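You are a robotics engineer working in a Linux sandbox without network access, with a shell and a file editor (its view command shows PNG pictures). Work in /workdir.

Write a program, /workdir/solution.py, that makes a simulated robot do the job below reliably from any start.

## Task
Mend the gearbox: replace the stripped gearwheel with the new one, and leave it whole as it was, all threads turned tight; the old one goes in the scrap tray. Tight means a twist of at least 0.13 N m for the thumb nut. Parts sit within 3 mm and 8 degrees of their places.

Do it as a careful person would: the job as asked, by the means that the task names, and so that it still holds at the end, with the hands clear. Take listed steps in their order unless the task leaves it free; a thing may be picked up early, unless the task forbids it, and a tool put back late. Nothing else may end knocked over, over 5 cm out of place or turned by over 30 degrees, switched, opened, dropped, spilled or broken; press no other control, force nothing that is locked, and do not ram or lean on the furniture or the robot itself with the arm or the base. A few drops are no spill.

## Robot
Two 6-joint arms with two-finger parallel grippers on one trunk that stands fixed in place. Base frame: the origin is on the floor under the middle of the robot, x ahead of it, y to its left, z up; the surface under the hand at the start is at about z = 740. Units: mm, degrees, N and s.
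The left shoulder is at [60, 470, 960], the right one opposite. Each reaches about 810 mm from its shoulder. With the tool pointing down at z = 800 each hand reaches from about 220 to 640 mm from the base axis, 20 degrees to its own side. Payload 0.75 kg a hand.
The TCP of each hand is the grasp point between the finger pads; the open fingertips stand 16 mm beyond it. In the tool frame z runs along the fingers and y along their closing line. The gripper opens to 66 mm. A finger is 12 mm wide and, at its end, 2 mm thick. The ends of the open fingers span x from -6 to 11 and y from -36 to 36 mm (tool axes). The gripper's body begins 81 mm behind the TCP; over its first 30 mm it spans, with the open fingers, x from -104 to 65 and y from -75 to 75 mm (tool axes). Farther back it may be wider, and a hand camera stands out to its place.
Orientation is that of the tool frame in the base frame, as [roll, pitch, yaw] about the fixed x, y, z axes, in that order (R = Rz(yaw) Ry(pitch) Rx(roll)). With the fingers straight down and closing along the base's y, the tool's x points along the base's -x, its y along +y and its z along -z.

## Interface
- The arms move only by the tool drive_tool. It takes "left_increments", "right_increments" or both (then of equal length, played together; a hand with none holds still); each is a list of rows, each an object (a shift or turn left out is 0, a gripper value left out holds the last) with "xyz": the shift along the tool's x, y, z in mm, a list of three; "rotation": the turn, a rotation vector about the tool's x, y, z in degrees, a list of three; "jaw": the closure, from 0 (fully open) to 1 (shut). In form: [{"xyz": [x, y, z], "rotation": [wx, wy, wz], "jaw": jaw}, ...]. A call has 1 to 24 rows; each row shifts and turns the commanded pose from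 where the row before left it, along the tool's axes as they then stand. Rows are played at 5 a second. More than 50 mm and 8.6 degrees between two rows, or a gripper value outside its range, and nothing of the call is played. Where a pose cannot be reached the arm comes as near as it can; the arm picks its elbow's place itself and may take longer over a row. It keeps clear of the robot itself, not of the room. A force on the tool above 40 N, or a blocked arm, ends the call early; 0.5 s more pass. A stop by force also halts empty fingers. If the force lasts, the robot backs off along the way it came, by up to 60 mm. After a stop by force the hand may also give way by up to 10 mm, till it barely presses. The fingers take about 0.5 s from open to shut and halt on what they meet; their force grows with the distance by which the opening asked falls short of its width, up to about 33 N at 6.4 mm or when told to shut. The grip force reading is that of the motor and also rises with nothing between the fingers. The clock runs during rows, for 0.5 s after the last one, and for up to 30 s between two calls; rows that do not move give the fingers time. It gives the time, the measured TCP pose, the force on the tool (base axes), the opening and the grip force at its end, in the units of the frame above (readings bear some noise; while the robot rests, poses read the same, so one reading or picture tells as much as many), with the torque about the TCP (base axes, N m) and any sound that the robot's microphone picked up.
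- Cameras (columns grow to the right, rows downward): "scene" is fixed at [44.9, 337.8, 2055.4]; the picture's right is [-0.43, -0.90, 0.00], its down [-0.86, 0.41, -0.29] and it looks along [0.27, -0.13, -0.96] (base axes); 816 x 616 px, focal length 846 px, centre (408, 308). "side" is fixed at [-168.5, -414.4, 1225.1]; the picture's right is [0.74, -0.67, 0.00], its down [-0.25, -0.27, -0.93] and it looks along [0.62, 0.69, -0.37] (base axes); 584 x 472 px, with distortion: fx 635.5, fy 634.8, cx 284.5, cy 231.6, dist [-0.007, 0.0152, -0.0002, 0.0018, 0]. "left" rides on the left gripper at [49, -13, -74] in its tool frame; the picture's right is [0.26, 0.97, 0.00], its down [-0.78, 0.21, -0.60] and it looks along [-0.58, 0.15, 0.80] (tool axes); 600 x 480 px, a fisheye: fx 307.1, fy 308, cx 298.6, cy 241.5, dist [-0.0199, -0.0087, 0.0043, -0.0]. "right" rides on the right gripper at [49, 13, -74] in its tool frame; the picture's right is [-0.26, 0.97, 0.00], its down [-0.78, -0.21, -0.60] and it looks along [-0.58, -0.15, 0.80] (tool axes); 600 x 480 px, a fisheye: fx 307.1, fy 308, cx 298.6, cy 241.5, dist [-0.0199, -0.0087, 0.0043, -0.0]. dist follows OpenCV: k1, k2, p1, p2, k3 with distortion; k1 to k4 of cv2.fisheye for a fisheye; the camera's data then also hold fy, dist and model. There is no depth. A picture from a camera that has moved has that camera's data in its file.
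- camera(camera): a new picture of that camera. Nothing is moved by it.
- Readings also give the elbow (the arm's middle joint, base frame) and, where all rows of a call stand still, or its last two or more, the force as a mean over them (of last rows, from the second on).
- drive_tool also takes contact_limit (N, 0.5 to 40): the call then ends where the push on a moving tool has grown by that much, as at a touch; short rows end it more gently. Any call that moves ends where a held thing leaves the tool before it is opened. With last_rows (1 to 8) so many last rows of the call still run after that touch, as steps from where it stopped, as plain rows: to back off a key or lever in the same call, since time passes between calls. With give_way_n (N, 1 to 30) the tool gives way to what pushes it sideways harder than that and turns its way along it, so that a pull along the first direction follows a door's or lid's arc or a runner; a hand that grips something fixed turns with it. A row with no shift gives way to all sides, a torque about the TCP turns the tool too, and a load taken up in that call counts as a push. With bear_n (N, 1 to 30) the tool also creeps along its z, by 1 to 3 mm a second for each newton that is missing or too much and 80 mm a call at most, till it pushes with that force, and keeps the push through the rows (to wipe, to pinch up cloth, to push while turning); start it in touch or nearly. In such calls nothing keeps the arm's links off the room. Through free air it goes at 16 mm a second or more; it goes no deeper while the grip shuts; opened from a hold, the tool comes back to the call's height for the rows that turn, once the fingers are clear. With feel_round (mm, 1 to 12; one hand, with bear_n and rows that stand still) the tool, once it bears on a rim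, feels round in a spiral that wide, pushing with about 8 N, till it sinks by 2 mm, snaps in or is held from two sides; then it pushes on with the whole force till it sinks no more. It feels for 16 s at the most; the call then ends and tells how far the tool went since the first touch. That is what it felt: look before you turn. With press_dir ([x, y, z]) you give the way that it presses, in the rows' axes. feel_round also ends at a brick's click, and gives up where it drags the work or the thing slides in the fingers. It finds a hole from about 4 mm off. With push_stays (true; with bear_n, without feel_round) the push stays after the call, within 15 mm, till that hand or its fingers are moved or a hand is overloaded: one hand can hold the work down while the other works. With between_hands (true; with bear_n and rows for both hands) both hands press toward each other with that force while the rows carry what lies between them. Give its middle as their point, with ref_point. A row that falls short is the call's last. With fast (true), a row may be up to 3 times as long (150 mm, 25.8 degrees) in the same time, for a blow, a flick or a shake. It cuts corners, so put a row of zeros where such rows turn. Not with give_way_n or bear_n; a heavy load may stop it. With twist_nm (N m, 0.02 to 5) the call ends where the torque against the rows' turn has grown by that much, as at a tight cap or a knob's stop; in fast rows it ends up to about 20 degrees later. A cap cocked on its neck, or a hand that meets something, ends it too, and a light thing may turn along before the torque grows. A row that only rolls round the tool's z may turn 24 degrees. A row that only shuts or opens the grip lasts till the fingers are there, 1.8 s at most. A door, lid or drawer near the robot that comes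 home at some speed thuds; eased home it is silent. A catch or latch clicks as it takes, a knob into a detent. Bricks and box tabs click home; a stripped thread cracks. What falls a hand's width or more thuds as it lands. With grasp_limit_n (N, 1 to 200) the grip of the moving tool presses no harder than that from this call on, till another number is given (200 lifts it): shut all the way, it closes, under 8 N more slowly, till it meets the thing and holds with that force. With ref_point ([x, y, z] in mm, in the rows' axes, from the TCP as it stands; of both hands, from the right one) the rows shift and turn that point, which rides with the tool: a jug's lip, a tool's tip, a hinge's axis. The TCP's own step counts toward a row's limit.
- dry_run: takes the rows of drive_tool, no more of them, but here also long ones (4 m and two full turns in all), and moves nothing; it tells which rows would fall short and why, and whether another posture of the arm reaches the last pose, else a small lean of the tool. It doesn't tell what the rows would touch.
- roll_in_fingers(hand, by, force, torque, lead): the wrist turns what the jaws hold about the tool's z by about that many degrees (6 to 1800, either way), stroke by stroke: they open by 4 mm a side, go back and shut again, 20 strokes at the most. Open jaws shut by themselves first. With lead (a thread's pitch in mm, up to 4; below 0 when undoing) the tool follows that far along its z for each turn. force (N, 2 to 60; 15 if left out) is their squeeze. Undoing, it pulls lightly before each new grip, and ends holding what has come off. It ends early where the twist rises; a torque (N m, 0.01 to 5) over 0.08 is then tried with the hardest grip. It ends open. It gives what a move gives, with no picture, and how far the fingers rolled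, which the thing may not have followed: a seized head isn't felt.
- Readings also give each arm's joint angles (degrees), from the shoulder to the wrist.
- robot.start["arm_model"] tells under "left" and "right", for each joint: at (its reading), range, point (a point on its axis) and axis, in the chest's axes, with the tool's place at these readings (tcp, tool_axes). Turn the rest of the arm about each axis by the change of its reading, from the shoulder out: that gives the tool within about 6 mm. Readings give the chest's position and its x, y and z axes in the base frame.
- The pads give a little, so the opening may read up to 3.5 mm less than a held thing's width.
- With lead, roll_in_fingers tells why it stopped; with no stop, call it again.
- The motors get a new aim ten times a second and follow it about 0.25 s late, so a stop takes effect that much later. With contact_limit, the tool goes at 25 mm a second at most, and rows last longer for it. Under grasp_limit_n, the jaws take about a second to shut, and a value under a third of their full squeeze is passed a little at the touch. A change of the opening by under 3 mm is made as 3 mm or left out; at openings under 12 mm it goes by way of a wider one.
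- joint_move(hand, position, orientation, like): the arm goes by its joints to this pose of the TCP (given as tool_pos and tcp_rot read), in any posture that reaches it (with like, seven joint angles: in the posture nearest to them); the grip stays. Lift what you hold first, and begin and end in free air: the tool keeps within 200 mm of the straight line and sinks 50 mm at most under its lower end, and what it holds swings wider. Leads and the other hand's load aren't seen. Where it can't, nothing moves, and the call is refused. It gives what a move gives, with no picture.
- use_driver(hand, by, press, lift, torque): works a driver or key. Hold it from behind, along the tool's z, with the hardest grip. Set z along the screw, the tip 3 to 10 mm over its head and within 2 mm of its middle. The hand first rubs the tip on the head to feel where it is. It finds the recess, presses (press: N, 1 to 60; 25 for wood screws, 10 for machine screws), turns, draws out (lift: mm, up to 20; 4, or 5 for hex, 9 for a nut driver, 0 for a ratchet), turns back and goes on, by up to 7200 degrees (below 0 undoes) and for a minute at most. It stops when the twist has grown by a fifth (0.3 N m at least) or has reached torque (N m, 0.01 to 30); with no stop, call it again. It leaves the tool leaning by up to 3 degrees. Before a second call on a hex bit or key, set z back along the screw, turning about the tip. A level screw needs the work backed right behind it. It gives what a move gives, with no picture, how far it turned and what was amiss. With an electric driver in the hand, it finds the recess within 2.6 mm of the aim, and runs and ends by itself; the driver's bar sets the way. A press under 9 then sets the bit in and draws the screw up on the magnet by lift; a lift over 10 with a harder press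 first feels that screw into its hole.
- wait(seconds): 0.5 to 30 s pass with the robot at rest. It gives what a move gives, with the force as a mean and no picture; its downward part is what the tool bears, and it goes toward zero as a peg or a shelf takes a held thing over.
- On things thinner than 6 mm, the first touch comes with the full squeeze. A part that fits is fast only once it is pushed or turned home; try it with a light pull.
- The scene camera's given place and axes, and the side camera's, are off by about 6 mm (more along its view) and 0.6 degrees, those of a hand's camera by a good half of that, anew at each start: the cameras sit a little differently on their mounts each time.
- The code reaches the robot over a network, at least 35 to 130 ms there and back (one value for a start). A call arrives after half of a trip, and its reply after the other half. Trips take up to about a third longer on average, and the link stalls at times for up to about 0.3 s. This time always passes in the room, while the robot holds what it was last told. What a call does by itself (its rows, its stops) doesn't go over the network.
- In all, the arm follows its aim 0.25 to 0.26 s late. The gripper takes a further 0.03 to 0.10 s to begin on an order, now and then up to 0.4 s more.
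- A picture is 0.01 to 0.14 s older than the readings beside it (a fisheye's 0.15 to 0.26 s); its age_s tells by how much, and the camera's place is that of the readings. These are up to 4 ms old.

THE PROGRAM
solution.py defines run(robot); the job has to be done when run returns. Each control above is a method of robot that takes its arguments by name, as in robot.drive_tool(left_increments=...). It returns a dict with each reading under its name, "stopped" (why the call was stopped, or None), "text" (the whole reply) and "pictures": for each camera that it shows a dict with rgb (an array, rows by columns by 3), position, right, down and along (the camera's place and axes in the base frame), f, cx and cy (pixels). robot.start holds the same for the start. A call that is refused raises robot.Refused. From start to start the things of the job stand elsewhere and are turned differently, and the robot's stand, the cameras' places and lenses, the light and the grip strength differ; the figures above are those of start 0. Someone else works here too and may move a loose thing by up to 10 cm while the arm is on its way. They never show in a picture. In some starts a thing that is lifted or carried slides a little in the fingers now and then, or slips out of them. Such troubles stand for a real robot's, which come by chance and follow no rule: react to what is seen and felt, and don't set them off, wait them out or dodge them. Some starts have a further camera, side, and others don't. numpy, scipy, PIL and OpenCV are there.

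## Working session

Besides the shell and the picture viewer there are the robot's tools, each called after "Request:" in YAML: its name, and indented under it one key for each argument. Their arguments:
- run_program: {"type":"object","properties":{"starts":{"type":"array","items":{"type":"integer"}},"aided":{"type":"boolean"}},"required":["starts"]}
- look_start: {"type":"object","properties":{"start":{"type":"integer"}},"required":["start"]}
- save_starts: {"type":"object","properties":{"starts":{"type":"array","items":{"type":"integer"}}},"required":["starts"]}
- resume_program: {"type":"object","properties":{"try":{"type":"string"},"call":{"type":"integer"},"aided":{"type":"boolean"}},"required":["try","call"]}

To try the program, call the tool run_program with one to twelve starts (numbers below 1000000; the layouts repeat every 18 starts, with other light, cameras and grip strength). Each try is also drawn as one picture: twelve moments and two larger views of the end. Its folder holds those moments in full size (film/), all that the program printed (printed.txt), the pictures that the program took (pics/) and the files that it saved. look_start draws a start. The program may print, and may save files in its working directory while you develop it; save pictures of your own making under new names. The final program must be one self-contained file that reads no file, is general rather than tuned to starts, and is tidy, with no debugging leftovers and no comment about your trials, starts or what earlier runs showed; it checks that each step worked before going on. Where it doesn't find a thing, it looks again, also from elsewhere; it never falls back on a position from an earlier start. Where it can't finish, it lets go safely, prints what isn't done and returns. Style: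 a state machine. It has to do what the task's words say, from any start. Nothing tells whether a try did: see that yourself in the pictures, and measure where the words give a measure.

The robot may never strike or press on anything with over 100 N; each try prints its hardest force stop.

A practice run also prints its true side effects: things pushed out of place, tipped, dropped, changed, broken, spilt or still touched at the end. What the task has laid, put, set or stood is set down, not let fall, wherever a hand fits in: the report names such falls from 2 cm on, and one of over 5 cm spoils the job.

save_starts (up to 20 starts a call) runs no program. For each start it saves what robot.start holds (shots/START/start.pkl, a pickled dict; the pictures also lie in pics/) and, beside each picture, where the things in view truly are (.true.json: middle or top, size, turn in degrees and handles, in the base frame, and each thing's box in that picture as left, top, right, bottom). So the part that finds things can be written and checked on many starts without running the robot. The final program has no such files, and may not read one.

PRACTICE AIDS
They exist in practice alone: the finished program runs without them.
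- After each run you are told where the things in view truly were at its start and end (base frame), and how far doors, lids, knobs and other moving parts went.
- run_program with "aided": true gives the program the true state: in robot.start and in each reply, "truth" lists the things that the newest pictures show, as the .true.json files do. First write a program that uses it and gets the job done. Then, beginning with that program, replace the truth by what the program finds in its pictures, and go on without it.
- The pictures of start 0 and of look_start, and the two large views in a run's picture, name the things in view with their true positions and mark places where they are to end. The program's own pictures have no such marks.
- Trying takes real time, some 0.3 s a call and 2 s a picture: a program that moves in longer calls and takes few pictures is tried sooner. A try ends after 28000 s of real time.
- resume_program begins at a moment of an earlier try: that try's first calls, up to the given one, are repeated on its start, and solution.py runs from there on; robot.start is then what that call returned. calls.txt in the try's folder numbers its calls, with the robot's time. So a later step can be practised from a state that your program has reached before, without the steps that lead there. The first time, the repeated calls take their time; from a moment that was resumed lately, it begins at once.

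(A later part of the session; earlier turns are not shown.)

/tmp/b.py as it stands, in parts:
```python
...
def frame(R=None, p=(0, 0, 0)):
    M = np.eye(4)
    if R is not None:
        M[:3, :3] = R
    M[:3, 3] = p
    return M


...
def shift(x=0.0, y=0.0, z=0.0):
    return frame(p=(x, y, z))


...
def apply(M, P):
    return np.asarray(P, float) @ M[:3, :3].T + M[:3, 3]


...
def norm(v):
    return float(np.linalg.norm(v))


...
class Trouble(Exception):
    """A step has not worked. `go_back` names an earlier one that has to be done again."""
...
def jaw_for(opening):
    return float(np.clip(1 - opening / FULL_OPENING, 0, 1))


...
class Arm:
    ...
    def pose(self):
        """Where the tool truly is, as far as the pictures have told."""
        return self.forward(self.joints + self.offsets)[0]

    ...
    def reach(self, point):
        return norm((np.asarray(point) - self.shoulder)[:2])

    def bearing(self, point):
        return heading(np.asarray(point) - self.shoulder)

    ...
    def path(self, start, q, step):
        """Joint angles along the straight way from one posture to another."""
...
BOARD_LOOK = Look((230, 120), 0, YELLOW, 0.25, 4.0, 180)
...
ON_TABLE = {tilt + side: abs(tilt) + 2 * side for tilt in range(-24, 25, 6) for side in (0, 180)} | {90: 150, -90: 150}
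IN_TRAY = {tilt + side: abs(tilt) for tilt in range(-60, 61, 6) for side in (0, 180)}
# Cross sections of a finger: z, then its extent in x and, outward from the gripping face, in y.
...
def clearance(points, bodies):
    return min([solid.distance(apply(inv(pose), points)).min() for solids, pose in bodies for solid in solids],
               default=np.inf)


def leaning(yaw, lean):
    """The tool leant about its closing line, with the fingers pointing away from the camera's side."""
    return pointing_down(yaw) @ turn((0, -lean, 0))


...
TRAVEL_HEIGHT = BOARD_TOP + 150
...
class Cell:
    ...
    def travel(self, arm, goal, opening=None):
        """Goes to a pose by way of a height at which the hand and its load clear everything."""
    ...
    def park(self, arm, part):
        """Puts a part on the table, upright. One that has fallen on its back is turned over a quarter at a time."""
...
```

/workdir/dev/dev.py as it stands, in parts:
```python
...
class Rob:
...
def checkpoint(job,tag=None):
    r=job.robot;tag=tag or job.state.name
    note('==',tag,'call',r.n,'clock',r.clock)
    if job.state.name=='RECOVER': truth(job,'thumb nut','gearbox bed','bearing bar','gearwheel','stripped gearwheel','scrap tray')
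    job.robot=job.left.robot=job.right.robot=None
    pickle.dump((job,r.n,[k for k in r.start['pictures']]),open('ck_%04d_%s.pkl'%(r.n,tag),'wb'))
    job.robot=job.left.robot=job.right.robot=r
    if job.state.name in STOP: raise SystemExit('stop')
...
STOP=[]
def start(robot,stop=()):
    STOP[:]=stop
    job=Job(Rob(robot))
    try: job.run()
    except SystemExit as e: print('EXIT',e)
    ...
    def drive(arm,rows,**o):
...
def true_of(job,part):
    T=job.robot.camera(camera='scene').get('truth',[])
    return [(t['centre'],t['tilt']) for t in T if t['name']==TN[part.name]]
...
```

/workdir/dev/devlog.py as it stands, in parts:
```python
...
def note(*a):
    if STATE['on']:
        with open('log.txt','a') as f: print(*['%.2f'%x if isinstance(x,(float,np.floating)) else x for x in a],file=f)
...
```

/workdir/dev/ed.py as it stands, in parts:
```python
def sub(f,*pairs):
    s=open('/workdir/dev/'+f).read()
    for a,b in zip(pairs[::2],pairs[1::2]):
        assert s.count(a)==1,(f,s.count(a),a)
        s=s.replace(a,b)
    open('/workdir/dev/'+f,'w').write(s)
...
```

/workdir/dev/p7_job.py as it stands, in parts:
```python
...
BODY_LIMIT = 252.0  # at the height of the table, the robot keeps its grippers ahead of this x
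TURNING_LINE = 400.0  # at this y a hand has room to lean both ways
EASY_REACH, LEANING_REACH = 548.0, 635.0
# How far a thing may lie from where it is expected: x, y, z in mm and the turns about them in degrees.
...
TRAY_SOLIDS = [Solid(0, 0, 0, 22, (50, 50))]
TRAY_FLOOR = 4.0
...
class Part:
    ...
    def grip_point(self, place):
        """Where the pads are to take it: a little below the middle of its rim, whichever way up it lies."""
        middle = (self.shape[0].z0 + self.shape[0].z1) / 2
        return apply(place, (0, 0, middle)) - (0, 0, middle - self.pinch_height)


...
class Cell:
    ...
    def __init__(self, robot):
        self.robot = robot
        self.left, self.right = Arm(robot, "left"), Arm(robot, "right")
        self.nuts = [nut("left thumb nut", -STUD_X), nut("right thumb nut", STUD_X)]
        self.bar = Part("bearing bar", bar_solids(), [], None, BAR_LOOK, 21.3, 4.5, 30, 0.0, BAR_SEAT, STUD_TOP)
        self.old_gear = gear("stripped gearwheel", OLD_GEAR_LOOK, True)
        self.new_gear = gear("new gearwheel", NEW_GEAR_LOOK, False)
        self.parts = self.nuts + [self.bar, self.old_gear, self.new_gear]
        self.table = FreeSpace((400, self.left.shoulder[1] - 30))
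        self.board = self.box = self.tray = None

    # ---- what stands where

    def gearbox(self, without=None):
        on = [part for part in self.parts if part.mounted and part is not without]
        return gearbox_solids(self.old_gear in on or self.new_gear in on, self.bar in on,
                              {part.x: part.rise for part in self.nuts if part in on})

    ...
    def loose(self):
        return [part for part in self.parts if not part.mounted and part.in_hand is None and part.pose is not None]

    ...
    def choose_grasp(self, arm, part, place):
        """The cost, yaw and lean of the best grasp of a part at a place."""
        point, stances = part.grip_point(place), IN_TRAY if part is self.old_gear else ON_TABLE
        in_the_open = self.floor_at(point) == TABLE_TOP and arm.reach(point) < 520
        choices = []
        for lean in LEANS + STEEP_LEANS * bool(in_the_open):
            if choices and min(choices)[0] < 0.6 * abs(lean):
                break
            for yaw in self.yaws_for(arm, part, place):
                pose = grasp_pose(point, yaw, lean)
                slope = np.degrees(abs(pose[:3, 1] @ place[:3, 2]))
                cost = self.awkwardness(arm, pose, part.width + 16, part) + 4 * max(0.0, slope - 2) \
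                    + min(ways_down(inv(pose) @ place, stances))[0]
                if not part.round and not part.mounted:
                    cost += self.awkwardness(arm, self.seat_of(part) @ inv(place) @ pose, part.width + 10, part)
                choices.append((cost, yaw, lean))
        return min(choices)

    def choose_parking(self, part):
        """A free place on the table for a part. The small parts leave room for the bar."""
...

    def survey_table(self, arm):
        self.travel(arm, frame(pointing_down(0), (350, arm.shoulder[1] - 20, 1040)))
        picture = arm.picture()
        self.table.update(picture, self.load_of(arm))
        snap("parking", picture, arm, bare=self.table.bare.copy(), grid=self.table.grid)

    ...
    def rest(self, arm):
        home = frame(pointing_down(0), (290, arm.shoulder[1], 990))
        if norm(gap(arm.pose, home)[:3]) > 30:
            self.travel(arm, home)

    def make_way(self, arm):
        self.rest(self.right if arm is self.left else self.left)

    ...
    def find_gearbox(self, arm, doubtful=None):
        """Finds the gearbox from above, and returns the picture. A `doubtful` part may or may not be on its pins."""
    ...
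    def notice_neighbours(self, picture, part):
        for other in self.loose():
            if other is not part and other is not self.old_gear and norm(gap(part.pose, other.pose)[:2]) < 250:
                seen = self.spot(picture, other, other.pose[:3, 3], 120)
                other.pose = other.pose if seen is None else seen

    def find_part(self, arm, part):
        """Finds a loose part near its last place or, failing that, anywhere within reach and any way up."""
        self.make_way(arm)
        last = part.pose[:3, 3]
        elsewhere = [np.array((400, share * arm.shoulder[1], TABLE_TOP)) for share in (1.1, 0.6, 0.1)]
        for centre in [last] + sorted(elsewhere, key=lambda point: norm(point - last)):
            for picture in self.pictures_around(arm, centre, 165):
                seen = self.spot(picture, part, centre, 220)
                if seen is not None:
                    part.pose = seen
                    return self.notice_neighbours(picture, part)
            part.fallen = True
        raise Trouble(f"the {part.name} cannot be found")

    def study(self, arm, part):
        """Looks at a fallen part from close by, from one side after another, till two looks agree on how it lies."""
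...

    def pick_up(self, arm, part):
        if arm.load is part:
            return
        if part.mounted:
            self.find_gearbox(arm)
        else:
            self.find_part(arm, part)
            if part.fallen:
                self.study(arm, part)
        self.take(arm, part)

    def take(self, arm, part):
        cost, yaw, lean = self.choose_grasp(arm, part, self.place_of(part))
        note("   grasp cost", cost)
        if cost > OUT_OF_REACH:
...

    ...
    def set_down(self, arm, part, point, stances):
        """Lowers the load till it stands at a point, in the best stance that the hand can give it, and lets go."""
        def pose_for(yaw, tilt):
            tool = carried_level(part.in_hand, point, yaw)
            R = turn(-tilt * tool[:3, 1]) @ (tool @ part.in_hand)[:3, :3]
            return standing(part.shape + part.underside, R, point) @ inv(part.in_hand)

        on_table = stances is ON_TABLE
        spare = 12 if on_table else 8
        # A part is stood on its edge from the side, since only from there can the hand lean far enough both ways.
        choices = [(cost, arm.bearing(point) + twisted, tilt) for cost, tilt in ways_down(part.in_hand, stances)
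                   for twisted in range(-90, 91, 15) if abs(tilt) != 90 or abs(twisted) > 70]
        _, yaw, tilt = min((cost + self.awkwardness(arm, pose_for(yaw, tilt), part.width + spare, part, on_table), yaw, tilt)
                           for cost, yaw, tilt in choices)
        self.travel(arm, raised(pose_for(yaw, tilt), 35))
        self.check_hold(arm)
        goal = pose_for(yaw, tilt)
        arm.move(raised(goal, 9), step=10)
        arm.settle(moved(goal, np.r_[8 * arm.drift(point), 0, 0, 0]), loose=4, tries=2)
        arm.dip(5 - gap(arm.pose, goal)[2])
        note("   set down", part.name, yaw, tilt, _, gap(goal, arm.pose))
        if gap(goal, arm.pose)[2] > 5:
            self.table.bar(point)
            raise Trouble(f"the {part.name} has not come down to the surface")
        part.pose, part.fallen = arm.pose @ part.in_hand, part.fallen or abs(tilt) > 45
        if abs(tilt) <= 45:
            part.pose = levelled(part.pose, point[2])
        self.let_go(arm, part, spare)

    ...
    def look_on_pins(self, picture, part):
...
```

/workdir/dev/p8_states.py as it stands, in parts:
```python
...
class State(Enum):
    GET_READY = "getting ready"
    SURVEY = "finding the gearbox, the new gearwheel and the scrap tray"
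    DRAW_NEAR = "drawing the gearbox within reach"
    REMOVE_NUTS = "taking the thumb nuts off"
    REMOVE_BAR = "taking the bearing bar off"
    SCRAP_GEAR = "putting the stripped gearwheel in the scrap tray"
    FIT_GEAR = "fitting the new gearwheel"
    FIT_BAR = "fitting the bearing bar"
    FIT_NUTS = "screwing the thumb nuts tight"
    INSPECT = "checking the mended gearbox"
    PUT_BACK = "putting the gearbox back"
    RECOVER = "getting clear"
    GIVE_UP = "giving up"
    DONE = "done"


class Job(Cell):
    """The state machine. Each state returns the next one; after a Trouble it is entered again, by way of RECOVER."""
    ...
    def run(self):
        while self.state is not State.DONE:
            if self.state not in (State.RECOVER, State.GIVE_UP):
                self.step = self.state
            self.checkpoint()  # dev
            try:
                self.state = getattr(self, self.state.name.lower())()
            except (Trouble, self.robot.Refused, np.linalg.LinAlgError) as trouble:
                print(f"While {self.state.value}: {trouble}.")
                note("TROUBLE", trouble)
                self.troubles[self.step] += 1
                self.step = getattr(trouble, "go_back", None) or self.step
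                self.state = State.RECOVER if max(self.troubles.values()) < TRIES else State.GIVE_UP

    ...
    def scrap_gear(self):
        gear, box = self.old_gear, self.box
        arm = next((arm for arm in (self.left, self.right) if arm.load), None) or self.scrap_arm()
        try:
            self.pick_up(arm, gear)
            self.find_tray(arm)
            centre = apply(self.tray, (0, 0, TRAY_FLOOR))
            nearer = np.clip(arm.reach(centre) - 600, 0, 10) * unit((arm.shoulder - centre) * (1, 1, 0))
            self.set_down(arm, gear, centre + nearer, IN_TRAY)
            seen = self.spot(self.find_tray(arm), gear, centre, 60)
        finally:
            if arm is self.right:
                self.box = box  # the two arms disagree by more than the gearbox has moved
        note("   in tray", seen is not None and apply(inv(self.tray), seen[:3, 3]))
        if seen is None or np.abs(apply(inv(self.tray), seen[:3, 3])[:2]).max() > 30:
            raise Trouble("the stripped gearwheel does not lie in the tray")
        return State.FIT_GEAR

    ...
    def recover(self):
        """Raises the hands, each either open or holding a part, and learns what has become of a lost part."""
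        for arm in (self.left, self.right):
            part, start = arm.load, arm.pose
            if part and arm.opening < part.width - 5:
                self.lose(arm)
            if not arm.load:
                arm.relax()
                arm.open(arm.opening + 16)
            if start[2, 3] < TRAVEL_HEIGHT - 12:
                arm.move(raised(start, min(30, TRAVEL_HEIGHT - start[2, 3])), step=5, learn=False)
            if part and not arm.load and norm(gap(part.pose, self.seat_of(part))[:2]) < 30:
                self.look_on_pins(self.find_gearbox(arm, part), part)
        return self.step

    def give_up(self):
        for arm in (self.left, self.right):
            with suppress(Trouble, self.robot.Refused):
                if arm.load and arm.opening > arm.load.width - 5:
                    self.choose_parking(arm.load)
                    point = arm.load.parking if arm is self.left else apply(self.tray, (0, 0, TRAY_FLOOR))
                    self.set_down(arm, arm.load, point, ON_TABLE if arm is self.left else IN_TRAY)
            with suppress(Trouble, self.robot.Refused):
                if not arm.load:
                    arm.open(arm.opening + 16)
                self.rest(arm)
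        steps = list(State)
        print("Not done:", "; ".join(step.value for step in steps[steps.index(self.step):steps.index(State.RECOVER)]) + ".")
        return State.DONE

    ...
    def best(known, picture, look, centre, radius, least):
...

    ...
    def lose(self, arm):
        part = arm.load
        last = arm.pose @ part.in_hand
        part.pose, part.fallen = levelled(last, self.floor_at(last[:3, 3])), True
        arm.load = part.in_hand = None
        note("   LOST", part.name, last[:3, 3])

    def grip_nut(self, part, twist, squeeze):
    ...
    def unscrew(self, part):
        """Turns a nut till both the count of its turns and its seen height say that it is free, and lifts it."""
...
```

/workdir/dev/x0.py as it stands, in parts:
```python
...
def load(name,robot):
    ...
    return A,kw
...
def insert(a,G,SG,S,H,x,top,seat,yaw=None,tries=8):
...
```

```bash
cd /workdir/dev; cat ed.py; cat stub.py; mkdir -p old/v048; cp p[1-8]*.py old/v048/; python build.py cand_048.py
python - <<'E'
from ed import *
import re
sub('p6_hand.py','IN_TRAY = {','FLAT = {')
sub('p7_job.py','''EASY_REACH, LEANING_REACH = 548.0, 635.0''','''EASY_REACH, LEANING_REACH = 548.0, 635.0''')
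sub('p7_job.py','''        self.board = self.box = self.tray = None

    # ---- what stands where
''','''        self.board = self.box = self.tray = None
        self.errand = None  # an arm, and the part that it is to fetch for the other one

    def other(self, arm):
        return self.right if arm is self.left else self.left

    # ---- what stands where
''')
sub('p7_job.py','''        point, stances = part.grip_point(place), IN_TRAY if part is self.old_gear else ON_TABLE
''','''        point, stances = part.grip_point(place), FLAT if part is self.old_gear or self.errand else ON_TABLE
''')
sub('p7_job.py','''    def survey_table(self, arm):''','''    def meeting_place(self, part):
        """The free place on the board that both arms reach best."""
        def cost(point):
            room = min(clearance(point[None], bodies) - part.radius, point[0] - BODY_LIMIT)
            return max(self.left.reach(point), self.right.reach(point)) + 3 * max(0.0, 35 - room) + 1000 * (room < 8)

        bodies = [(self.gearbox(), self.box), (TRAY_SOLIDS, self.tray)] + [(o.solids, o.pose) for o in self.loose()]
        xs, ys = (np.linspace(-half, half, 21) for half in np.array(BOARD_LOOK.half) - part.radius - 15)
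        return min(apply(self.board, [(x, y, 0) for x in xs for y in ys]), key=cost)

    def survey_table(self, arm):''')
sub('p7_job.py','''        self.rest(self.right if arm is self.left else self.left)''','''        self.rest(self.other(arm))''')
sub('p7_job.py','''        """Finds a loose part near its last place or, failing that, anywhere within reach and any way up."""''',
'''        """Looks for a loose part near its last place, then all over the arm's side and any way up. True if found."""''')
sub('p7_job.py','''                    return self.notice_neighbours(picture, part)
            part.fallen = True
        raise Trouble(f"the {part.name} cannot be found")''','''                    self.notice_neighbours(picture, part)
                    return True
            part.fallen = True
        return False''')
sub('p7_job.py','''    def pick_up(self, arm, part):
        if arm.load is part:
            return
        if part.mounted:
            self.find_gearbox(arm)
        else:
            self.find_part(arm, part)
            if part.fallen:
                self.study(arm, part)
        self.take(arm, part)
''','''    def too_far(self, arm, point):
        return arm.reach(point) > max(LEANING_REACH - 15, self.other(arm).reach(point) + 20)

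    def pick_up(self, arm, part):
        if arm.load is part:
            return
        if part.mounted:
            self.find_gearbox(arm)
        elif not self.find_part(arm, part) or self.too_far(arm, part.pose[:3, 3]):
            self.errand = None if self.errand else (self.other(arm), part)
            raise Trouble(f"the {arm.side} arm does not find the {part.name} within its reach")
        elif part.fallen:
            self.study(arm, part)
        self.take(arm, part)
''')
sub('p7_job.py','''        on_table = stances is ON_TABLE
        spare = 12 if on_table else 8
''','''        outside = norm((point - self.tray[:3, 3])[:2]) > 30
        spare = 12 if outside else 8
''')
sub('p7_job.py','part.width + spare, part, on_table), yaw, tilt)','part.width + spare, part, outside), yaw, tilt)')
sub('p8_states.py','''    RECOVER = "getting clear"
''','''    RECOVER = "getting clear"
    FETCH = "fetching a part with the other arm"
''')
sub('p8_states.py','(State.RECOVER, State.GIVE_UP):','(State.RECOVER, State.FETCH, State.GIVE_UP):')
sub('p8_states.py','centre + nearer, IN_TRAY)','centre + nearer, FLAT)')
sub('p8_states.py','''                self.look_on_pins(self.find_gearbox(arm, part), part)
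        return self.step
''','''                self.look_on_pins(self.find_gearbox(arm, part), part)
        return State.FETCH if self.errand else self.step

    def fetch(self):
        """Brings a part that has strayed beyond one arm to a place that both of them reach."""
        arm, part = self.errand
        self.find_gearbox(arm)
        self.pick_up(arm, part)
        self.set_down(arm, part, self.meeting_place(part), FLAT)
        self.errand = None
        self.find_gearbox(self.other(arm))
        return self.step
''')
sub('p8_states.py','''                    self.choose_parking(arm.load)
                    point = arm.load.parking if arm is self.left else apply(self.tray, (0, 0, TRAY_FLOOR))
                    self.set_down(arm, arm.load, point, ON_TABLE if arm is self.left else IN_TRAY)
''','''                    self.choose_parking(arm.load)
                    self.set_down(arm, arm.load, arm.load.parking if arm is self.left else self.meeting_place(arm.load), FLAT)
''')
E
grep -n "IN_TRAY" *.py | grep -v "^cand\|^good"; python build.py /tmp/b.py
```

```text
def sub(f,*pairs):
    s=open('/workdir/dev/'+f).read()
    for a,b in zip(pairs[::2],pairs[1::2]):
        assert s.count(a)==1,(f,s.count(a),a)
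        s=s.replace(a,b)
    open('/workdir/dev/'+f,'w').write(s)
def between(f,a,b,new):
    s=open('/workdir/dev/'+f).read();assert s.count(a)==1,(a,s.count(a));i=s.index(a);j=s.index(b,i+1) if b else len(s)
    open('/workdir/dev/'+f,'w').write(s[:i]+new+s[j:])
import sys;sys.path.insert(0,'/workdir/dev')
import dev
def run(robot): dev.start(robot)
cand_048.py 1984 lines
long 1847 126
/tmp/b.py 2013 lines
```

```bash
cd /workdir/dev; python - <<'E'
from ed import *
sub('p8_states.py','''            with suppress(Trouble, self.robot.Refused):
                if arm.load and arm.opening > arm.load.width - 5:
                    self.choose_parking(arm.load)
                    self.set_down(arm, arm.load, arm.load.parking if arm is self.left else self.meeting_place(arm.load), FLAT)
''','''            part = arm.load
            with suppress(Trouble, self.robot.Refused):
                if part and arm.opening > part.width - 5:
                    self.choose_parking(part)
                    self.set_down(arm, part, part.parking if arm is self.left else self.meeting_place(part), FLAT)
''')
E
cat >> dev.py <<'E'
# ---- parts that stray to the right arm's side
def strays(robot,plan,seed=0):
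    STOP[:]=['REMOVE_NUTS'];job=Job(Rob(robot));rng=np.random.default_rng(int(abs(robot.start['left_tool_pos'][0]*10))+seed)
    try: job.run()
    except SystemExit: pass
    STOP[:]=[];L,R=job.left,job.right
    for k,(name,where) in enumerate(plan):
        part=dict(gear=job.new_gear,nut=job.nuts[0],nut2=job.nuts[1])[name]
        try:
            if part.mounted: job.unscrew(part)
            job.pick_up(L,part);job.set_down(L,part,job.meeting_place(part),FLAT)
            box=job.box;job.find_gearbox(R);job.pick_up(R,part)
            for _ in range(500):
                P=np.array((rng.uniform(320,500),rng.uniform(*((-160,-20) if where=='near' else (-330,-160))),TRAVEL_HEIGHT-rng.uniform(0,60)))
                if norm((P-job.tray[:3,3])[:2])>85 and norm((P-job.box[:3,3])[:2])>100 and L.reach(P)>630 and R.reach(P)<600: break
            job.travel(R,frame(leaning(R.bearing(P)+rng.choice((-90,90)),rng.choice((0,0,25))),P))
            R.drive([{'jaw':jaw_for(part.width+8)},{},{},{}]);job.lose(R);job.robot.wait(seconds=2);job.rest(R)
            part.pose=job.box@shift(0,40,0);job.box=box;job.find_gearbox(L)
        except Trouble as t:
            note('TROUBLE before drop',t);print('before drop:',t);return
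        before=true_of(job,part);n=job.robot.n;note('DROP',part.name,P,before);job.checkpoint('D%d'%k)
        job.troubles.clear();job.state=State.REMOVE_BAR
        job.remove_bar=Parker(job,part);job.run();del job.remove_bar
        after=[b for b in true_of(job,part) if b[0][2]!=843]
        print(k,name,[b for b in before if b[0][2]!=843],'->',after,job.robot.n-n,'calls')
        if part.fallen or part.pose[1,3]<200: return
class Parker:
    def __init__(s,job,part): s.job,s.part=job,part
    def __call__(s): s.job.park(s.job.left,s.part);return State.DONE
E
cat > ../solution.py <<'E'
import sys;sys.path.insert(0,'/workdir/dev')
import dev
def run(robot): dev.strays(robot,[('gear','near'),('nut','near'),('gear','far')])
E
python build.py /tmp/b.py
```

```text
/tmp/b.py 2014 lines
```

Request:
run_program:
  starts: [0,2,4,5,6,9,10,13,14,17]
  aided: true

```text
start 0: the program ran to its end; ended at 538 s after 263 calls; force stops 0; side effects: none; picture: runs/049_start0/film.png
truly, at the start (base frame, mm): gearbox bed middle [357.0, 122.0, 799.0], turned -65.0 degrees; idler gear middle [350.0, 137.0, 809.0], turned -65.0 degrees; gearwheel middle [414.0, 327.0, 757.0], turned 135.0 degrees; bearing bar middle [357.0, 122.0, 831.0], turned -65.0 degrees; thumb nut middle [330.0, 178.0, 843.0], turned -65.0 degrees; thumb nut middle [383.0, 66.0, 843.0], turned -65.0 degrees; stripped gearwheel middle [364.0, 106.0, 817.0], turned -65.0 degrees; scrap top [445.0, -42.0, 753.0], turned 149.0 degrees; scrap tray middle [445.0, -42.0, 760.0], turned 149.0 degrees; gearbox work board middle [388.0, 107.0, 744.0], turned -81.0 degrees; blue club t-shirt middle [514.0, -415.0, 775.0], its own corners (two of the hem, then the upper outer ends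) [[539.0, -474.0, 741.0], [491.0, -424.0, 741.0], [525.0, -309.0, 741.0], [553.0, -390.0, 741.0]], the middle of its top edge [536.0, -399.0, 817.0], 17% lying open
truly, at the end (base frame, mm): gearbox bed middle [357.0, 122.0, 799.0], turned -65.0 degrees; idler gear middle [350.0, 137.0, 809.0], turned -65.0 degrees; gearwheel middle [487.0, 424.0, 748.0], turned 147.0 degrees; bearing bar middle [357.0, 122.0, 831.0], turned -65.0 degrees; thumb nut middle [317.0, -7.0, 756.0], turned -85.0 degrees; thumb nut middle [384.0, 66.0, 843.0], turned -65.0 degrees; stripped gearwheel middle [364.0, 106.0, 817.0], turned -65.0 degrees; scrap top [445.0, -42.0, 753.0], turned 149.0 degrees; scrap tray middle [445.0, -42.0, 760.0], turned 149.0 degrees; gearbox work board middle [389.0, 107.0, 744.0], turned -81.0 degrees; gearbox leaflet middle [704.0, 207.0, 873.0], turned -97.0 degrees
While taking the bearing bar off: the left arm does not find the new gearwheel within its reach.
While fetching a part with the other arm: it is not clear how the new gearwheel lies.
0 gear [([355.0, -148.0, 753.0], 13)] -> [([487.0, 424.0, 748.0], 0)] 108 calls
before drop: the right arm does not find the left thumb nut within its reach

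start 2: the program ran to its end; ended at 1435 s after 615 calls; force stops 0; side effects: none; picture: runs/049_start2/film.png
truly, at the start (base frame, mm): gearbox bed middle [351.0, 24.0, 799.0], turned -75.0 degrees; idler gear middle [346.0, 41.0, 809.0], turned -75.0 degrees; gearwheel middle [490.0, 141.0, 757.0], turned -158.0 degrees; bearing bar middle [351.0, 24.0, 831.0], turned -75.0 degrees; thumb nut middle [334.0, 84.0, 843.0], turned -75.0 degrees; thumb nut middle [367.0, -35.0, 843.0], turned -75.0 degrees; stripped gearwheel middle [355.0, 8.0, 817.0], turned -75.0 degrees; scrap top [417.0, -156.0, 753.0], turned -91.0 degrees; scrap tray middle [417.0, -156.0, 760.0], turned -91.0 degrees; gearbox work board middle [381.0, 13.0, 744.0], turned -91.0 degrees
truly, at the end (base frame, mm): gearbox bed middle [330.0, 63.0, 799.0], turned -75.0 degrees; idler gear middle [326.0, 79.0, 809.0], turned -75.0 degrees; gearwheel middle [504.0, 416.0, 748.0], turned 141.0 degrees; bearing bar middle [330.0, 63.0, 831.0], turned -75.0 degrees; thumb nut middle [610.0, -212.0, 753.0], turned 43.0 degrees; thumb nut middle [346.0, 3.0, 843.0], turned -75.0 degrees; stripped gearwheel middle [334.0, 47.0, 817.0], turned -75.0 degrees; scrap top [417.0, -156.0, 753.0], turned -91.0 degrees; blue club t-shirt middle [464.0, -465.0, 775.0], its own corners (two of the hem, then the upper outer ends) [[488.0, -525.0, 741.0], [441.0, -474.0, 741.0], [475.0, -359.0, 741.0], [503.0, -440.0, 741.0]], the middle of its top edge [486.0, -449.0, 817.0], 17% lying open; scrap tray middle [417.0, -156.0, 760.0], turned -91.0 degrees; tape measure middle [650.0, 554.0, 773.0], turned -115.0 degrees
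While taking the bearing bar off: the left arm does not find the new gearwheel within its reach.
0 gear [([497.0, -102.0, 757.0], 0)] -> [([504.0, 416.0, 748.0], 0)] 64 calls
While taking the bearing bar off: the left arm does not find the left thumb nut within its reach.
While fetching a part with the other arm: the right arm does not find the left thumb nut within its reach.
While taking the bearing bar off: the left arm does not find the left thumb nut within its reach.
While fetching a part with the other arm: the right arm does not find the left thumb nut within its reach.
While taking the bearing bar off: the left arm does not find the left thumb nut within its reach.
While fetching a part with the other arm: the right arm does not find the left thumb nut within its reach.
While taking the bearing bar off: it is not clear how the left thumb nut lies.
While taking the bearing bar off: the left arm does not find the left thumb nut within its reach.
Not done: taking the bearing bar off; putting the stripped gearwheel in the scrap tray; fitting the new gearwheel; fitting the bearing bar; screwing the thumb nuts tight; checking the mended gearbox; putting the gearbox back.
1 nut [([610.0, -212.0, 753.0], 90)] -> [([610.0, -212.0, 753.0], 90)] 357 calls

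start 4: the program ran to its end; ended at 1245 s after 556 calls; force stops 0; side effects: gb nut1 on the floor; picture: runs/049_start4/film.png
truly, at the start (base frame, mm): gearbox bed middle [390.0, 69.0, 799.0], turned -71.0 degrees; idler gear middle [385.0, 85.0, 809.0], turned -71.0 degrees; gearwheel middle [512.0, 254.0, 757.0], turned -129.0 degrees; bearing bar middle [390.0, 69.0, 831.0], turned -71.0 degrees; thumb nut middle [371.0, 128.0, 843.0], turned -71.0 degrees; thumb nut middle [410.0, 10.0, 843.0], turned -71.0 degrees; stripped gearwheel middle [396.0, 53.0, 817.0], turned -71.0 degrees; scrap top [479.0, -106.0, 753.0], turned -83.0 degrees; scrap tray middle [479.0, -106.0, 760.0], turned -83.0 degrees; gearbox work board middle [419.0, 56.0, 744.0], turned -83.0 degrees
truly, at the end (base frame, mm): gearbox bed middle [371.0, 100.0, 799.0], turned -69.0 degrees; idler gear middle [364.0, 116.0, 809.0], turned -70.0 degrees; gearwheel middle [506.0, 442.0, 748.0], turned 162.0 degrees; bearing bar middle [371.0, 100.0, 831.0], turned -69.0 degrees; thumb nut middle [148.0, 254.0, 7.0], turned 86.0 degrees; thumb nut middle [393.0, 42.0, 843.0], turned -74.0 degrees; stripped gearwheel middle [377.0, 84.0, 817.0], turned -70.0 degrees; scrap top [479.0, -106.0, 753.0], turned -83.0 degrees; blue club t-shirt middle [564.0, -465.0, 775.0], its own corners (two of the hem, then the upper outer ends) [[588.0, -525.0, 741.0], [541.0, -474.0, 741.0], [575.0, -359.0, 741.0], [603.0, -440.0, 741.0]], the middle of its top edge [586.0, -449.0, 817.0], 17% lying open
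While taking the bearing bar off: the left arm does not find the new gearwheel within its reach.
0 gear [([371.0, -132.0, 757.0], 0)] -> [([506.0, 442.0, 748.0], 0)] 80 calls
While taking the bearing bar off: the left arm does not find the left thumb nut within its reach.
While fetching a part with the other arm: it is not clear how the left thumb nut lies.
While fetching a part with the other arm: the right arm does not find the left thumb nut within its reach.
While taking the bearing bar off: it is not clear how the left thumb nut lies.
While taking the bearing bar off: it is not clear how the left thumb nut lies.
While taking the bearing bar off: it is not clear how the left thumb nut lies.
While taking the bearing bar off: the left arm does not find the left thumb nut within its reach.
While fetching a part with the other arm: the right arm does not find the left thumb nut within its reach.
Not done: taking the bearing bar off; putting the stripped gearwheel in the scrap tray; fitting the new gearwheel; fitting the bearing bar; screwing the thumb nuts tight; checking the mended gearbox; putting the gearbox back.
1 nut [([148.0, 254.0, 7.0], 0)] -> [([148.0, 254.0, 7.0], 0)] 288 calls

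start 5: the program ran to its end; ended at 1206 s after 568 calls; force stops 0; side effects: none; picture: runs/049_start5/film.png
truly, at the start (base frame, mm): gearbox bed middle [422.0, 58.0, 799.0], turned -128.0 degrees; idler gear middle [433.0, 71.0, 809.0], turned -128.0 degrees; gearwheel middle [489.0, 256.0, 757.0], turned -156.0 degrees; bearing bar middle [422.0, 58.0, 831.0], turned -128.0 degrees; thumb nut middle [460.0, 107.0, 843.0], turned -128.0 degrees; thumb nut middle [385.0, 9.0, 843.0], turned -128.0 degrees; stripped gearwheel middle [412.0, 44.0, 817.0], turned -128.0 degrees; scrap top [472.0, -118.0, 753.0], turned -108.0 degrees; gearbox work board middle [402.0, 26.0, 744.0], turned -90.0 degrees; scrap tray middle [472.0, -118.0, 760.0], turned -108.0 degrees; gearbox leaflet middle [653.0, 168.0, 873.0], turned -90.0 degrees
truly, at the end (base frame, mm): gearbox bed middle [413.0, 68.0, 799.0], turned -127.0 degrees; idler gear middle [423.0, 82.0, 809.0], turned -127.0 degrees; gearwheel middle [328.0, 502.0, 748.0], turned -123.0 degrees; bearing bar middle [413.0, 68.0, 831.0], turned -127.0 degrees; thumb nut middle [486.0, 318.0, 747.0], turned -89.0 degrees; thumb nut middle [375.0, 18.0, 843.0], turned -127.0 degrees; stripped gearwheel middle [402.0, 54.0, 817.0], turned -127.0 degrees; scrap top [471.0, -118.0, 753.0], turned -108.0 degrees; blue club t-shirt middle [464.0, -465.0, 775.0], its own corners (two of the hem, then the upper outer ends) [[489.0, -525.0, 741.0], [441.0, -474.0, 741.0], [475.0, -359.0, 741.0], [503.0, -440.0, 741.0]], the middle of its top edge [486.0, -449.0, 817.0], 17% lying open; tape measure middle [650.0, 554.0, 773.0], turned -115.0 degrees; enamel mug middle [750.0, 464.0, 780.0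], turned -40.0 degrees; glue bottle middle [770.0, 564.0, 827.0], turned -80.0 degrees
While taking the bearing bar off: the left arm does not find the new gearwheel within its reach.
0 gear [([367.0, -135.0, 757.0], 0)] -> [([501.0, 419.0, 748.0], 0)] 63 calls
1 nut [([276.0, -42.0, 752.0], 52)] -> [([486.0, 318.0, 747.0], 0)] 74 calls
While taking the bearing bar off: it is not clear how the new gearwheel lies.
While taking the bearing bar off: the left arm does not find the new gearwheel within its reach.
2 gear [([381.0, -253.0, 748.0], 0)] -> [([328.0, 502.0, 748.0], 0)] 175 calls

start 6: the program ran to its end; ended at 136 s after 85 calls; force stops 0; side effects: none; picture: runs/049_start6/film.png
truly, at the start (base frame, mm): gearbox bed middle [466.0, 35.0, 799.0], turned -96.0 degrees; idler gear middle [467.0, 52.0, 809.0], turned -96.0 degrees; gearwheel middle [356.0, 112.0, 757.0], turned -20.0 degrees; bearing bar middle [466.0, 35.0, 831.0], turned -96.0 degrees; thumb nut middle [472.0, 97.0, 843.0], turned -96.0 degrees; thumb nut middle [459.0, -26.0, 843.0], turned -96.0 degrees; stripped gearwheel middle [464.0, 18.0, 817.0], turned -96.0 degrees; scrap top [442.0, -119.0, 753.0], turned -114.0 degrees; scrap tray middle [442.0, -119.0, 760.0], turned -114.0 degrees; gearbox work board middle [426.0, 32.0, 744.0], turned -98.0 degrees
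truly, at the end (base frame, mm): gearbox bed middle [412.0, 78.0, 799.0], turned -128.0 degrees; idler gear middle [422.0, 91.0, 809.0], turned -128.0 degrees; gearwheel middle [177.0, -77.0, 54.0], turned 97.0 degrees; bearing bar middle [412.0, 78.0, 831.0], turned -128.0 degrees; thumb nut middle [449.0, 127.0, 843.0], turned -128.0 degrees; thumb nut middle [374.0, 29.0, 843.0], turned -128.0 degrees; stripped gearwheel middle [401.0, 64.0, 817.0], turned -128.0 degrees; scrap top [442.0, -118.0, 753.0], turned -114.0 degrees; gearbox work board middle [426.0, 33.0, 744.0], turned -98.0 degrees; scrap tray middle [442.0, -118.0, 760.0], turned -114.0 degrees; blue club t-shirt middle [564.0, -465.0, 775.0], its own corners (two of the hem, then the upper outer ends) [[588.0, -525.0, 741.0], [541.0, -474.0, 741.0], [575.0, -359.0, 741.0], [603.0, -440.0, 741.0]], the middle of its top edge [586.0, -449.0, 817.0], 17% lying open
!! 84 stopped in row 18 (left hand): the held thing left the tool; the commanded pose is now the ['heard: thud, thud']
before drop: the left arm was stopped: stopped in row 18 (left hand): the held thing left the tool; the commanded pose is now the measured one

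start 9: the program ran to its end; ended at 1555 s after 706 calls; force stops 0; side effects: none; picture: runs/049_start9/film.png
truly, at the start (base frame, mm): gearbox bed middle [402.0, 69.0, 799.0], turned -81.0 degrees; idler gear middle [400.0, 86.0, 809.0], turned -81.0 degrees; gearwheel middle [550.0, 230.0, 757.0], turned 35.0 degrees; bearing bar middle [402.0, 69.0, 831.0], turned -81.0 degrees; thumb nut middle [393.0, 130.0, 843.0], turned -81.0 degrees; thumb nut middle [411.0, 8.0, 843.0], turned -81.0 degrees; stripped gearwheel middle [405.0, 52.0, 817.0], turned -81.0 degrees; scrap top [457.0, -85.0, 753.0], turned -96.0 degrees; scrap tray middle [457.0, -85.0, 760.0], turned -96.0 degrees; gearbox work board middle [434.0, 86.0, 744.0], turned -96.0 degrees; blue club t-shirt middle [514.0, -415.0, 775.0], its own corners (two of the hem, then the upper outer ends) [[538.0, -475.0, 741.0], [491.0, -424.0, 741.0], [525.0, -309.0, 741.0], [553.0, -390.0, 741.0]], the middle of its top edge [536.0, -399.0, 817.0], 17% lying open
truly, at the end (base frame, mm): gearbox bed middle [380.0, 90.0, 799.0], turned -91.0 degrees; idler gear middle [380.0, 107.0, 809.0], turned -91.0 degrees; gearwheel middle [479.0, 508.0, 748.0], turned 20.0 degrees; bearing bar middle [380.0, 90.0, 831.0], turned -91.0 degrees; thumb nut middle [478.0, 371.0, 747.0], turned 84.0 degrees; thumb nut middle [378.0, 28.0, 843.0], turned -91.0 degrees; stripped gearwheel middle [379.0, 73.0, 817.0], turned -91.0 degrees; scrap top [457.0, -85.0, 753.0], turned -96.0 degrees; tape measure middle [700.0, 604.0, 773.0], turned -115.0 degrees; blue club t-shirt middle [514.0, -415.0, 775.0], its own corners (two of the hem, then the upper outer ends) [[538.0, -475.0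, 741.0], [491.0, -424.0, 741.0], [525.0, -309.0, 741.0], [553.0, -390.0, 741.0]], the middle of its top edge [536.0, -399.0, 817.0], 17% lying open; enamel mug middle [800.0, 514.0, 780.0], turned -40.0 degrees; glue bottle middle [820.0, 614.0, 827.0], turned -80.0 degrees; gearbox work board middle [434.0, 86.0, 744.0], turned -96.0 degrees
While taking the bearing bar off: the left arm does not find the new gearwheel within its reach.
0 gear [([367.0, -186.0, 748.0], 0)] -> [([513.0, 437.0, 748.0], 0)] 117 calls
While taking the bearing bar off: the left arm does not find the left thumb nut within its reach.
1 nut [([437.0, -207.0, 747.0], 180)] -> [([478.0, 371.0, 747.0], 0)] 235 calls
While taking the bearing bar off: the left arm does not find the new gearwheel within its reach.
2 gear [([440.0, -231.0, 748.0], 0)] -> [([479.0, 508.0, 748.0], 0)] 113 calls

start 10: the program ran to its end; ended at 1030 s after 509 calls; force stops 0; side effects: gb nut1 is still touched; picture: runs/049_start10/film.png
truly, at the start (base frame, mm): gearbox bed middle [412.0, 80.0, 799.0], turned -68.0 degrees; idler gear middle [406.0, 96.0, 809.0], turned -68.0 degrees; gearwheel middle [543.0, 60.0, 757.0], turned -173.0 degrees; bearing bar middle [412.0, 80.0, 831.0], turned -68.0 degrees; thumb nut middle [389.0, 138.0, 843.0], turned -68.0 degrees; thumb nut middle [435.0, 23.0, 843.0], turned -68.0 degrees; stripped gearwheel middle [419.0, 65.0, 817.0], turned -68.0 degrees; scrap top [448.0, -94.0, 753.0], turned 33.0 degrees; scrap tray middle [448.0, -94.0, 760.0], turned 33.0 degrees; gearbox work board middle [431.0, 47.0, 744.0], turned -95.0 degrees; blue club t-shirt middle [514.0, -415.0, 775.0], its own corners (two of the hem, then the upper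 outer ends) [[538.0, -475.0, 741.0], [491.0, -424.0, 741.0], [525.0, -309.0, 741.0], [553.0, -390.0, 741.0]], the middle of its top edge [536.0, -399.0, 817.0], 17% lying open; gearbox leaflet middle [765.0, 44.0, 873.0], turned -86.0 degrees
truly, at the end (base frame, mm): gearbox bed middle [376.0, 93.0, 799.0], turned -88.0 degrees; idler gear middle [376.0, 110.0, 809.0], turned -88.0 degrees; gearwheel middle [501.0, 422.0, 748.0], turned 132.0 degrees; bearing bar middle [376.0, 93.0, 831.0], turned -88.0 degrees; thumb nut middle [280.0, 478.0, 1001.0], turned -89.0 degrees; thumb nut middle [379.0, 31.0, 843.0], turned -88.0 degrees; stripped gearwheel middle [377.0, 76.0, 817.0], turned -88.0 degrees; scrap top [448.0, -94.0, 753.0], turned 33.0 degrees; blue club t-shirt middle [514.0, -415.0, 775.0], its own corners (two of the hem, then the upper outer ends) [[538.0, -475.0, 741.0], [491.0, -424.0, 741.0], [525.0, -309.0, 741.0], [553.0, -390.0, 741.0]], the middle of its top edge [536.0, -399.0, 817.0], 17% lying open
While taking the bearing bar off: the left arm does not find the new gearwheel within its reach.
0 gear [([313.0, -112.0, 757.0], 0)] -> [([501.0, 422.0, 748.0], 0)] 77 calls
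While taking the bearing bar off: the fingers have missed the left thumb nut.
While taking the bearing bar off: it is not clear how the left thumb nut lies.
While taking the bearing bar off: the fingers have missed the left thumb nut.
While taking the bearing bar off: it is not clear how the left thumb nut lies.
While taking the bearing bar off: the fingers have missed the left thumb nut.
While taking the bearing bar off: it is not clear how the left thumb nut lies.
While taking the bearing bar off: the left thumb nut has not come down to the surface.
While taking the bearing bar off: the left thumb nut has not come down to the surface.
Not done: taking the bearing bar off; putting the stripped gearwheel in the scrap tray; fitting the new gearwheel; fitting the bearing bar; screwing the thumb nuts tight; checking the mended gearbox; putting the gearbox back.
1 nut [([220.0, -20.0, 747.0], 180)] -> [([280.0, 478.0, 1001.0], 157)] 207 calls

start 13: the program ran to its end; ended at 1169 s after 562 calls; force stops 0; side effects: none; picture: runs/049_start13/film.png
truly, at the start (base frame, mm): gearbox bed middle [386.0, -8.0, 799.0], turned -121.0 degrees; idler gear middle [395.0, 7.0, 809.0], turned -121.0 degrees; gearwheel middle [422.0, 205.0, 757.0], turned 141.0 degrees; bearing bar middle [386.0, -8.0, 831.0], turned -121.0 degrees; thumb nut middle [418.0, 46.0, 843.0], turned -121.0 degrees; thumb nut middle [354.0, -61.0, 843.0], turned -121.0 degrees; stripped gearwheel middle [377.0, -22.0, 817.0], turned -121.0 degrees; scrap top [395.0, -168.0, 753.0], turned 6.0 degrees; scrap tray middle [395.0, -168.0, 760.0], turned 6.0 degrees; gearbox work board middle [421.0, -19.0, 744.0], turned -91.0 degrees; blue club t-shirt middle [464.0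, -465.0, 775.0], its own corners (two of the hem, then the upper outer ends) [[488.0, -525.0, 741.0], [441.0, -474.0, 741.0], [475.0, -359.0, 741.0], [503.0, -440.0, 741.0]], the middle of its top edge [486.0, -449.0, 817.0], 17% lying open; gearbox leaflet middle [684.0, 8.0, 873.0], turned -83.0 degrees
truly, at the end (base frame, mm): gearbox bed middle [377.0, 50.0, 799.0], turned -131.0 degrees; idler gear middle [388.0, 63.0, 809.0], turned -131.0 degrees; gearwheel middle [455.0, 505.0, 748.0], turned 6.0 degrees; bearing bar middle [377.0, 50.0, 831.0], turned -131.0 degrees; thumb nut middle [442.0, 309.0, 747.0], turned -152.0 degrees; thumb nut middle [336.0, 3.0, 843.0], turned -131.0 degrees; stripped gearwheel middle [366.0, 37.0, 817.0], turned -131.0 degrees; scrap top [395.0, -168.0, 753.0], turned 6.0 degrees; tape measure middle [650.0, 554.0, 773.0], turned -115.0 degrees; blue club t-shirt middle [464.0, -465.0, 775.0], its own corners (two of the hem, then the upper outer ends) [[488.0, -525.0, 741.0], [441.0, -474.0, 741.0], [475.0, -359.0, 741.0], [503.0, -440.0, 741.0]], the middle of its top edge [486.0, -449.0, 817.0], 17% lying open; enamel mug middle [750.0, 464.0, 780.0], turned -40.0 degrees; glue bottle middle [770.0, 564.0, 827.0], turned -80.0 degrees; scrap tray middle [395.0, -168.0, 760.0], turned 6.0 degrees
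While taking the bearing bar off: the left arm does not find the new gearwheel within its reach.
0 gear [([482.0, -83.0, 757.0], 0)] -> [([502.0, 422.0, 748.0], 0)] 62 calls
1 nut [([452.0, 18.0, 756.0], 180)] -> [([442.0, 309.0, 747.0], 0)] 124 calls
While taking the bearing bar off: the left arm does not find the new gearwheel within its reach.
2 gear [([438.0, -279.0, 748.0], 0)] -> [([455.0, 505.0, 748.0], 0)] 128 calls

start 14: the program ran to its end; ended at 1377 s after 663 calls; force stops 0; side effects: none; picture: runs/049_start14/film.png
truly, at the start (base frame, mm): gearbox bed middle [368.0, 118.0, 799.0], turned -82.0 degrees; idler gear middle [366.0, 135.0, 809.0], turned -82.0 degrees; gearwheel middle [478.0, 288.0, 757.0], turned 34.0 degrees; bearing bar middle [368.0, 118.0, 831.0], turned -82.0 degrees; thumb nut middle [360.0, 180.0, 843.0], turned -82.0 degrees; thumb nut middle [376.0, 57.0, 843.0], turned -82.0 degrees; stripped gearwheel middle [370.0, 102.0, 817.0], turned -82.0 degrees; scrap top [500.0, -20.0, 753.0], turned -113.0 degrees; gearbox work board middle [416.0, 57.0, 744.0], turned -88.0 degrees; scrap tray middle [500.0, -20.0, 760.0], turned -113.0 degrees
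truly, at the end (base frame, mm): gearbox bed middle [368.0, 119.0, 799.0], turned -82.0 degrees; idler gear middle [366.0, 136.0, 809.0], turned -82.0 degrees; gearwheel middle [427.0, 350.0, 748.0], turned 49.0 degrees; bearing bar middle [368.0, 119.0, 831.0], turned -82.0 degrees; thumb nut middle [492.0, 347.0, 747.0], turned -89.0 degrees; thumb nut middle [376.0, 57.0, 843.0], turned -82.0 degrees; stripped gearwheel middle [370.0, 102.0, 817.0], turned -82.0 degrees; scrap top [501.0, -20.0, 753.0], turned -113.0 degrees; gearbox work board middle [416.0, 57.0, 744.0], turned -88.0 degrees; blue club t-shirt middle [564.0, -465.0, 775.0], its own corners (two of the hem, then the upper outer ends) [[589.0, -524.0, 741.0], [541.0, -474.0, 741.0], [575.0, -359.0, 741.0], [603.0, -440.0, 741.0]], the middle of its top edge [586.0, -449.0, 817.0], 17% lying open; scrap tray middle [501.0, -20.0, 760.0], turned -113.0 degrees; tape measure middle [750.0, 554.0, 773.0], turned -115.0 degrees; enamel mug middle [850.0, 464.0, 780.0], turned -40.0 degrees
While taking the bearing bar off: the left arm does not find the new gearwheel within its reach.
!! 176 stopped in row 10 (left hand): the held thing left the tool; the commanded pose is now the ['heard: thud']
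While taking the bearing bar off: the left arm was stopped: stopped in row 10 (left hand): the held thing left the tool; the commanded pose is now the measured one.
0 gear [([476.0, -137.0, 757.0], 180)] -> [([504.0, 451.0, 748.0], 0)] 131 calls
While taking the bearing bar off: the left arm does not find the left thumb nut within its reach.
1 nut [([371.0, -120.0, 756.0], 0)] -> [([492.0, 347.0, 747.0], 0)] 96 calls
While taking the bearing bar off: the left arm does not find the new gearwheel within its reach.
2 gear [([514.0, -181.0, 749.0], 171)] -> [([427.0, 350.0, 748.0], 0)] 209 calls

start 17: the program ran to its end; ended at 47 s after 34 calls; force stops 0; side effects: none; picture: runs/049_start17/film.png
truly, at the start (base frame, mm): gearbox bed middle [326.0, 200.0, 799.0], turned -86.0 degrees; idler gear middle [325.0, 217.0, 809.0], turned -86.0 degrees; gearwheel middle [436.0, 254.0, 757.0], turned -82.0 degrees; bearing bar middle [326.0, 200.0, 831.0], turned -86.0 degrees; thumb nut middle [322.0, 262.0, 843.0], turned -86.0 degrees; thumb nut middle [330.0, 138.0, 843.0], turned -86.0 degrees; stripped gearwheel middle [327.0, 183.0, 817.0], turned -86.0 degrees; scrap top [457.0, -46.0, 753.0], turned -12.0 degrees; gearbox work board middle [395.0, 67.0, 744.0], turned -88.0 degrees; scrap tray middle [457.0, -46.0, 760.0], turned -12.0 degrees; gearbox leaflet middle [684.0, 144.0, 873.0], turned -101.0 degrees
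truly, at the end (base frame, mm): gearbox bed middle [326.0, 200.0, 799.0], turned -86.0 degrees; idler gear middle [325.0, 217.0, 809.0], turned -86.0 degrees; gearwheel middle [422.0, 164.0, 757.0], turned -78.0 degrees; bearing bar middle [326.0, 200.0, 831.0], turned -86.0 degrees; thumb nut middle [322.0, 262.0, 843.0], turned -86.0 degrees; thumb nut middle [330.0, 138.0, 843.0], turned -86.0 degrees; stripped gearwheel middle [327.0, 183.0, 817.0], turned -86.0 degrees; scrap top [457.0, -46.0, 753.0], turned -12.0 degrees; gearbox work board middle [395.0, 67.0, 744.0], turned -88.0 degrees; gearbox leaflet middle [684.0, 144.0, 873.0], turned -101.0 degrees; blue club t-shirt middle [464.0, -465.0, 775.0], its own corners (two of the hem, then the upper outer ends) [[488.0, -525.0, 741.0], [441.0, -474.0, 741.0], [475.0, -359.0, 741.0], [503.0, -440.0, 741.0]], the middle of its top edge [486.0, -449.0, 817.0], 17% lying open; scrap tray middle [457.0, -46.0, 760.0], turned -12.0 degrees; tape measure middle [650.0, 554.0, 773.0], turned -115.0 degrees; enamel mug middle [750.0, 464.0, 780.0], turned -40.0 degrees
before drop: the new gearwheel is not where it was
```

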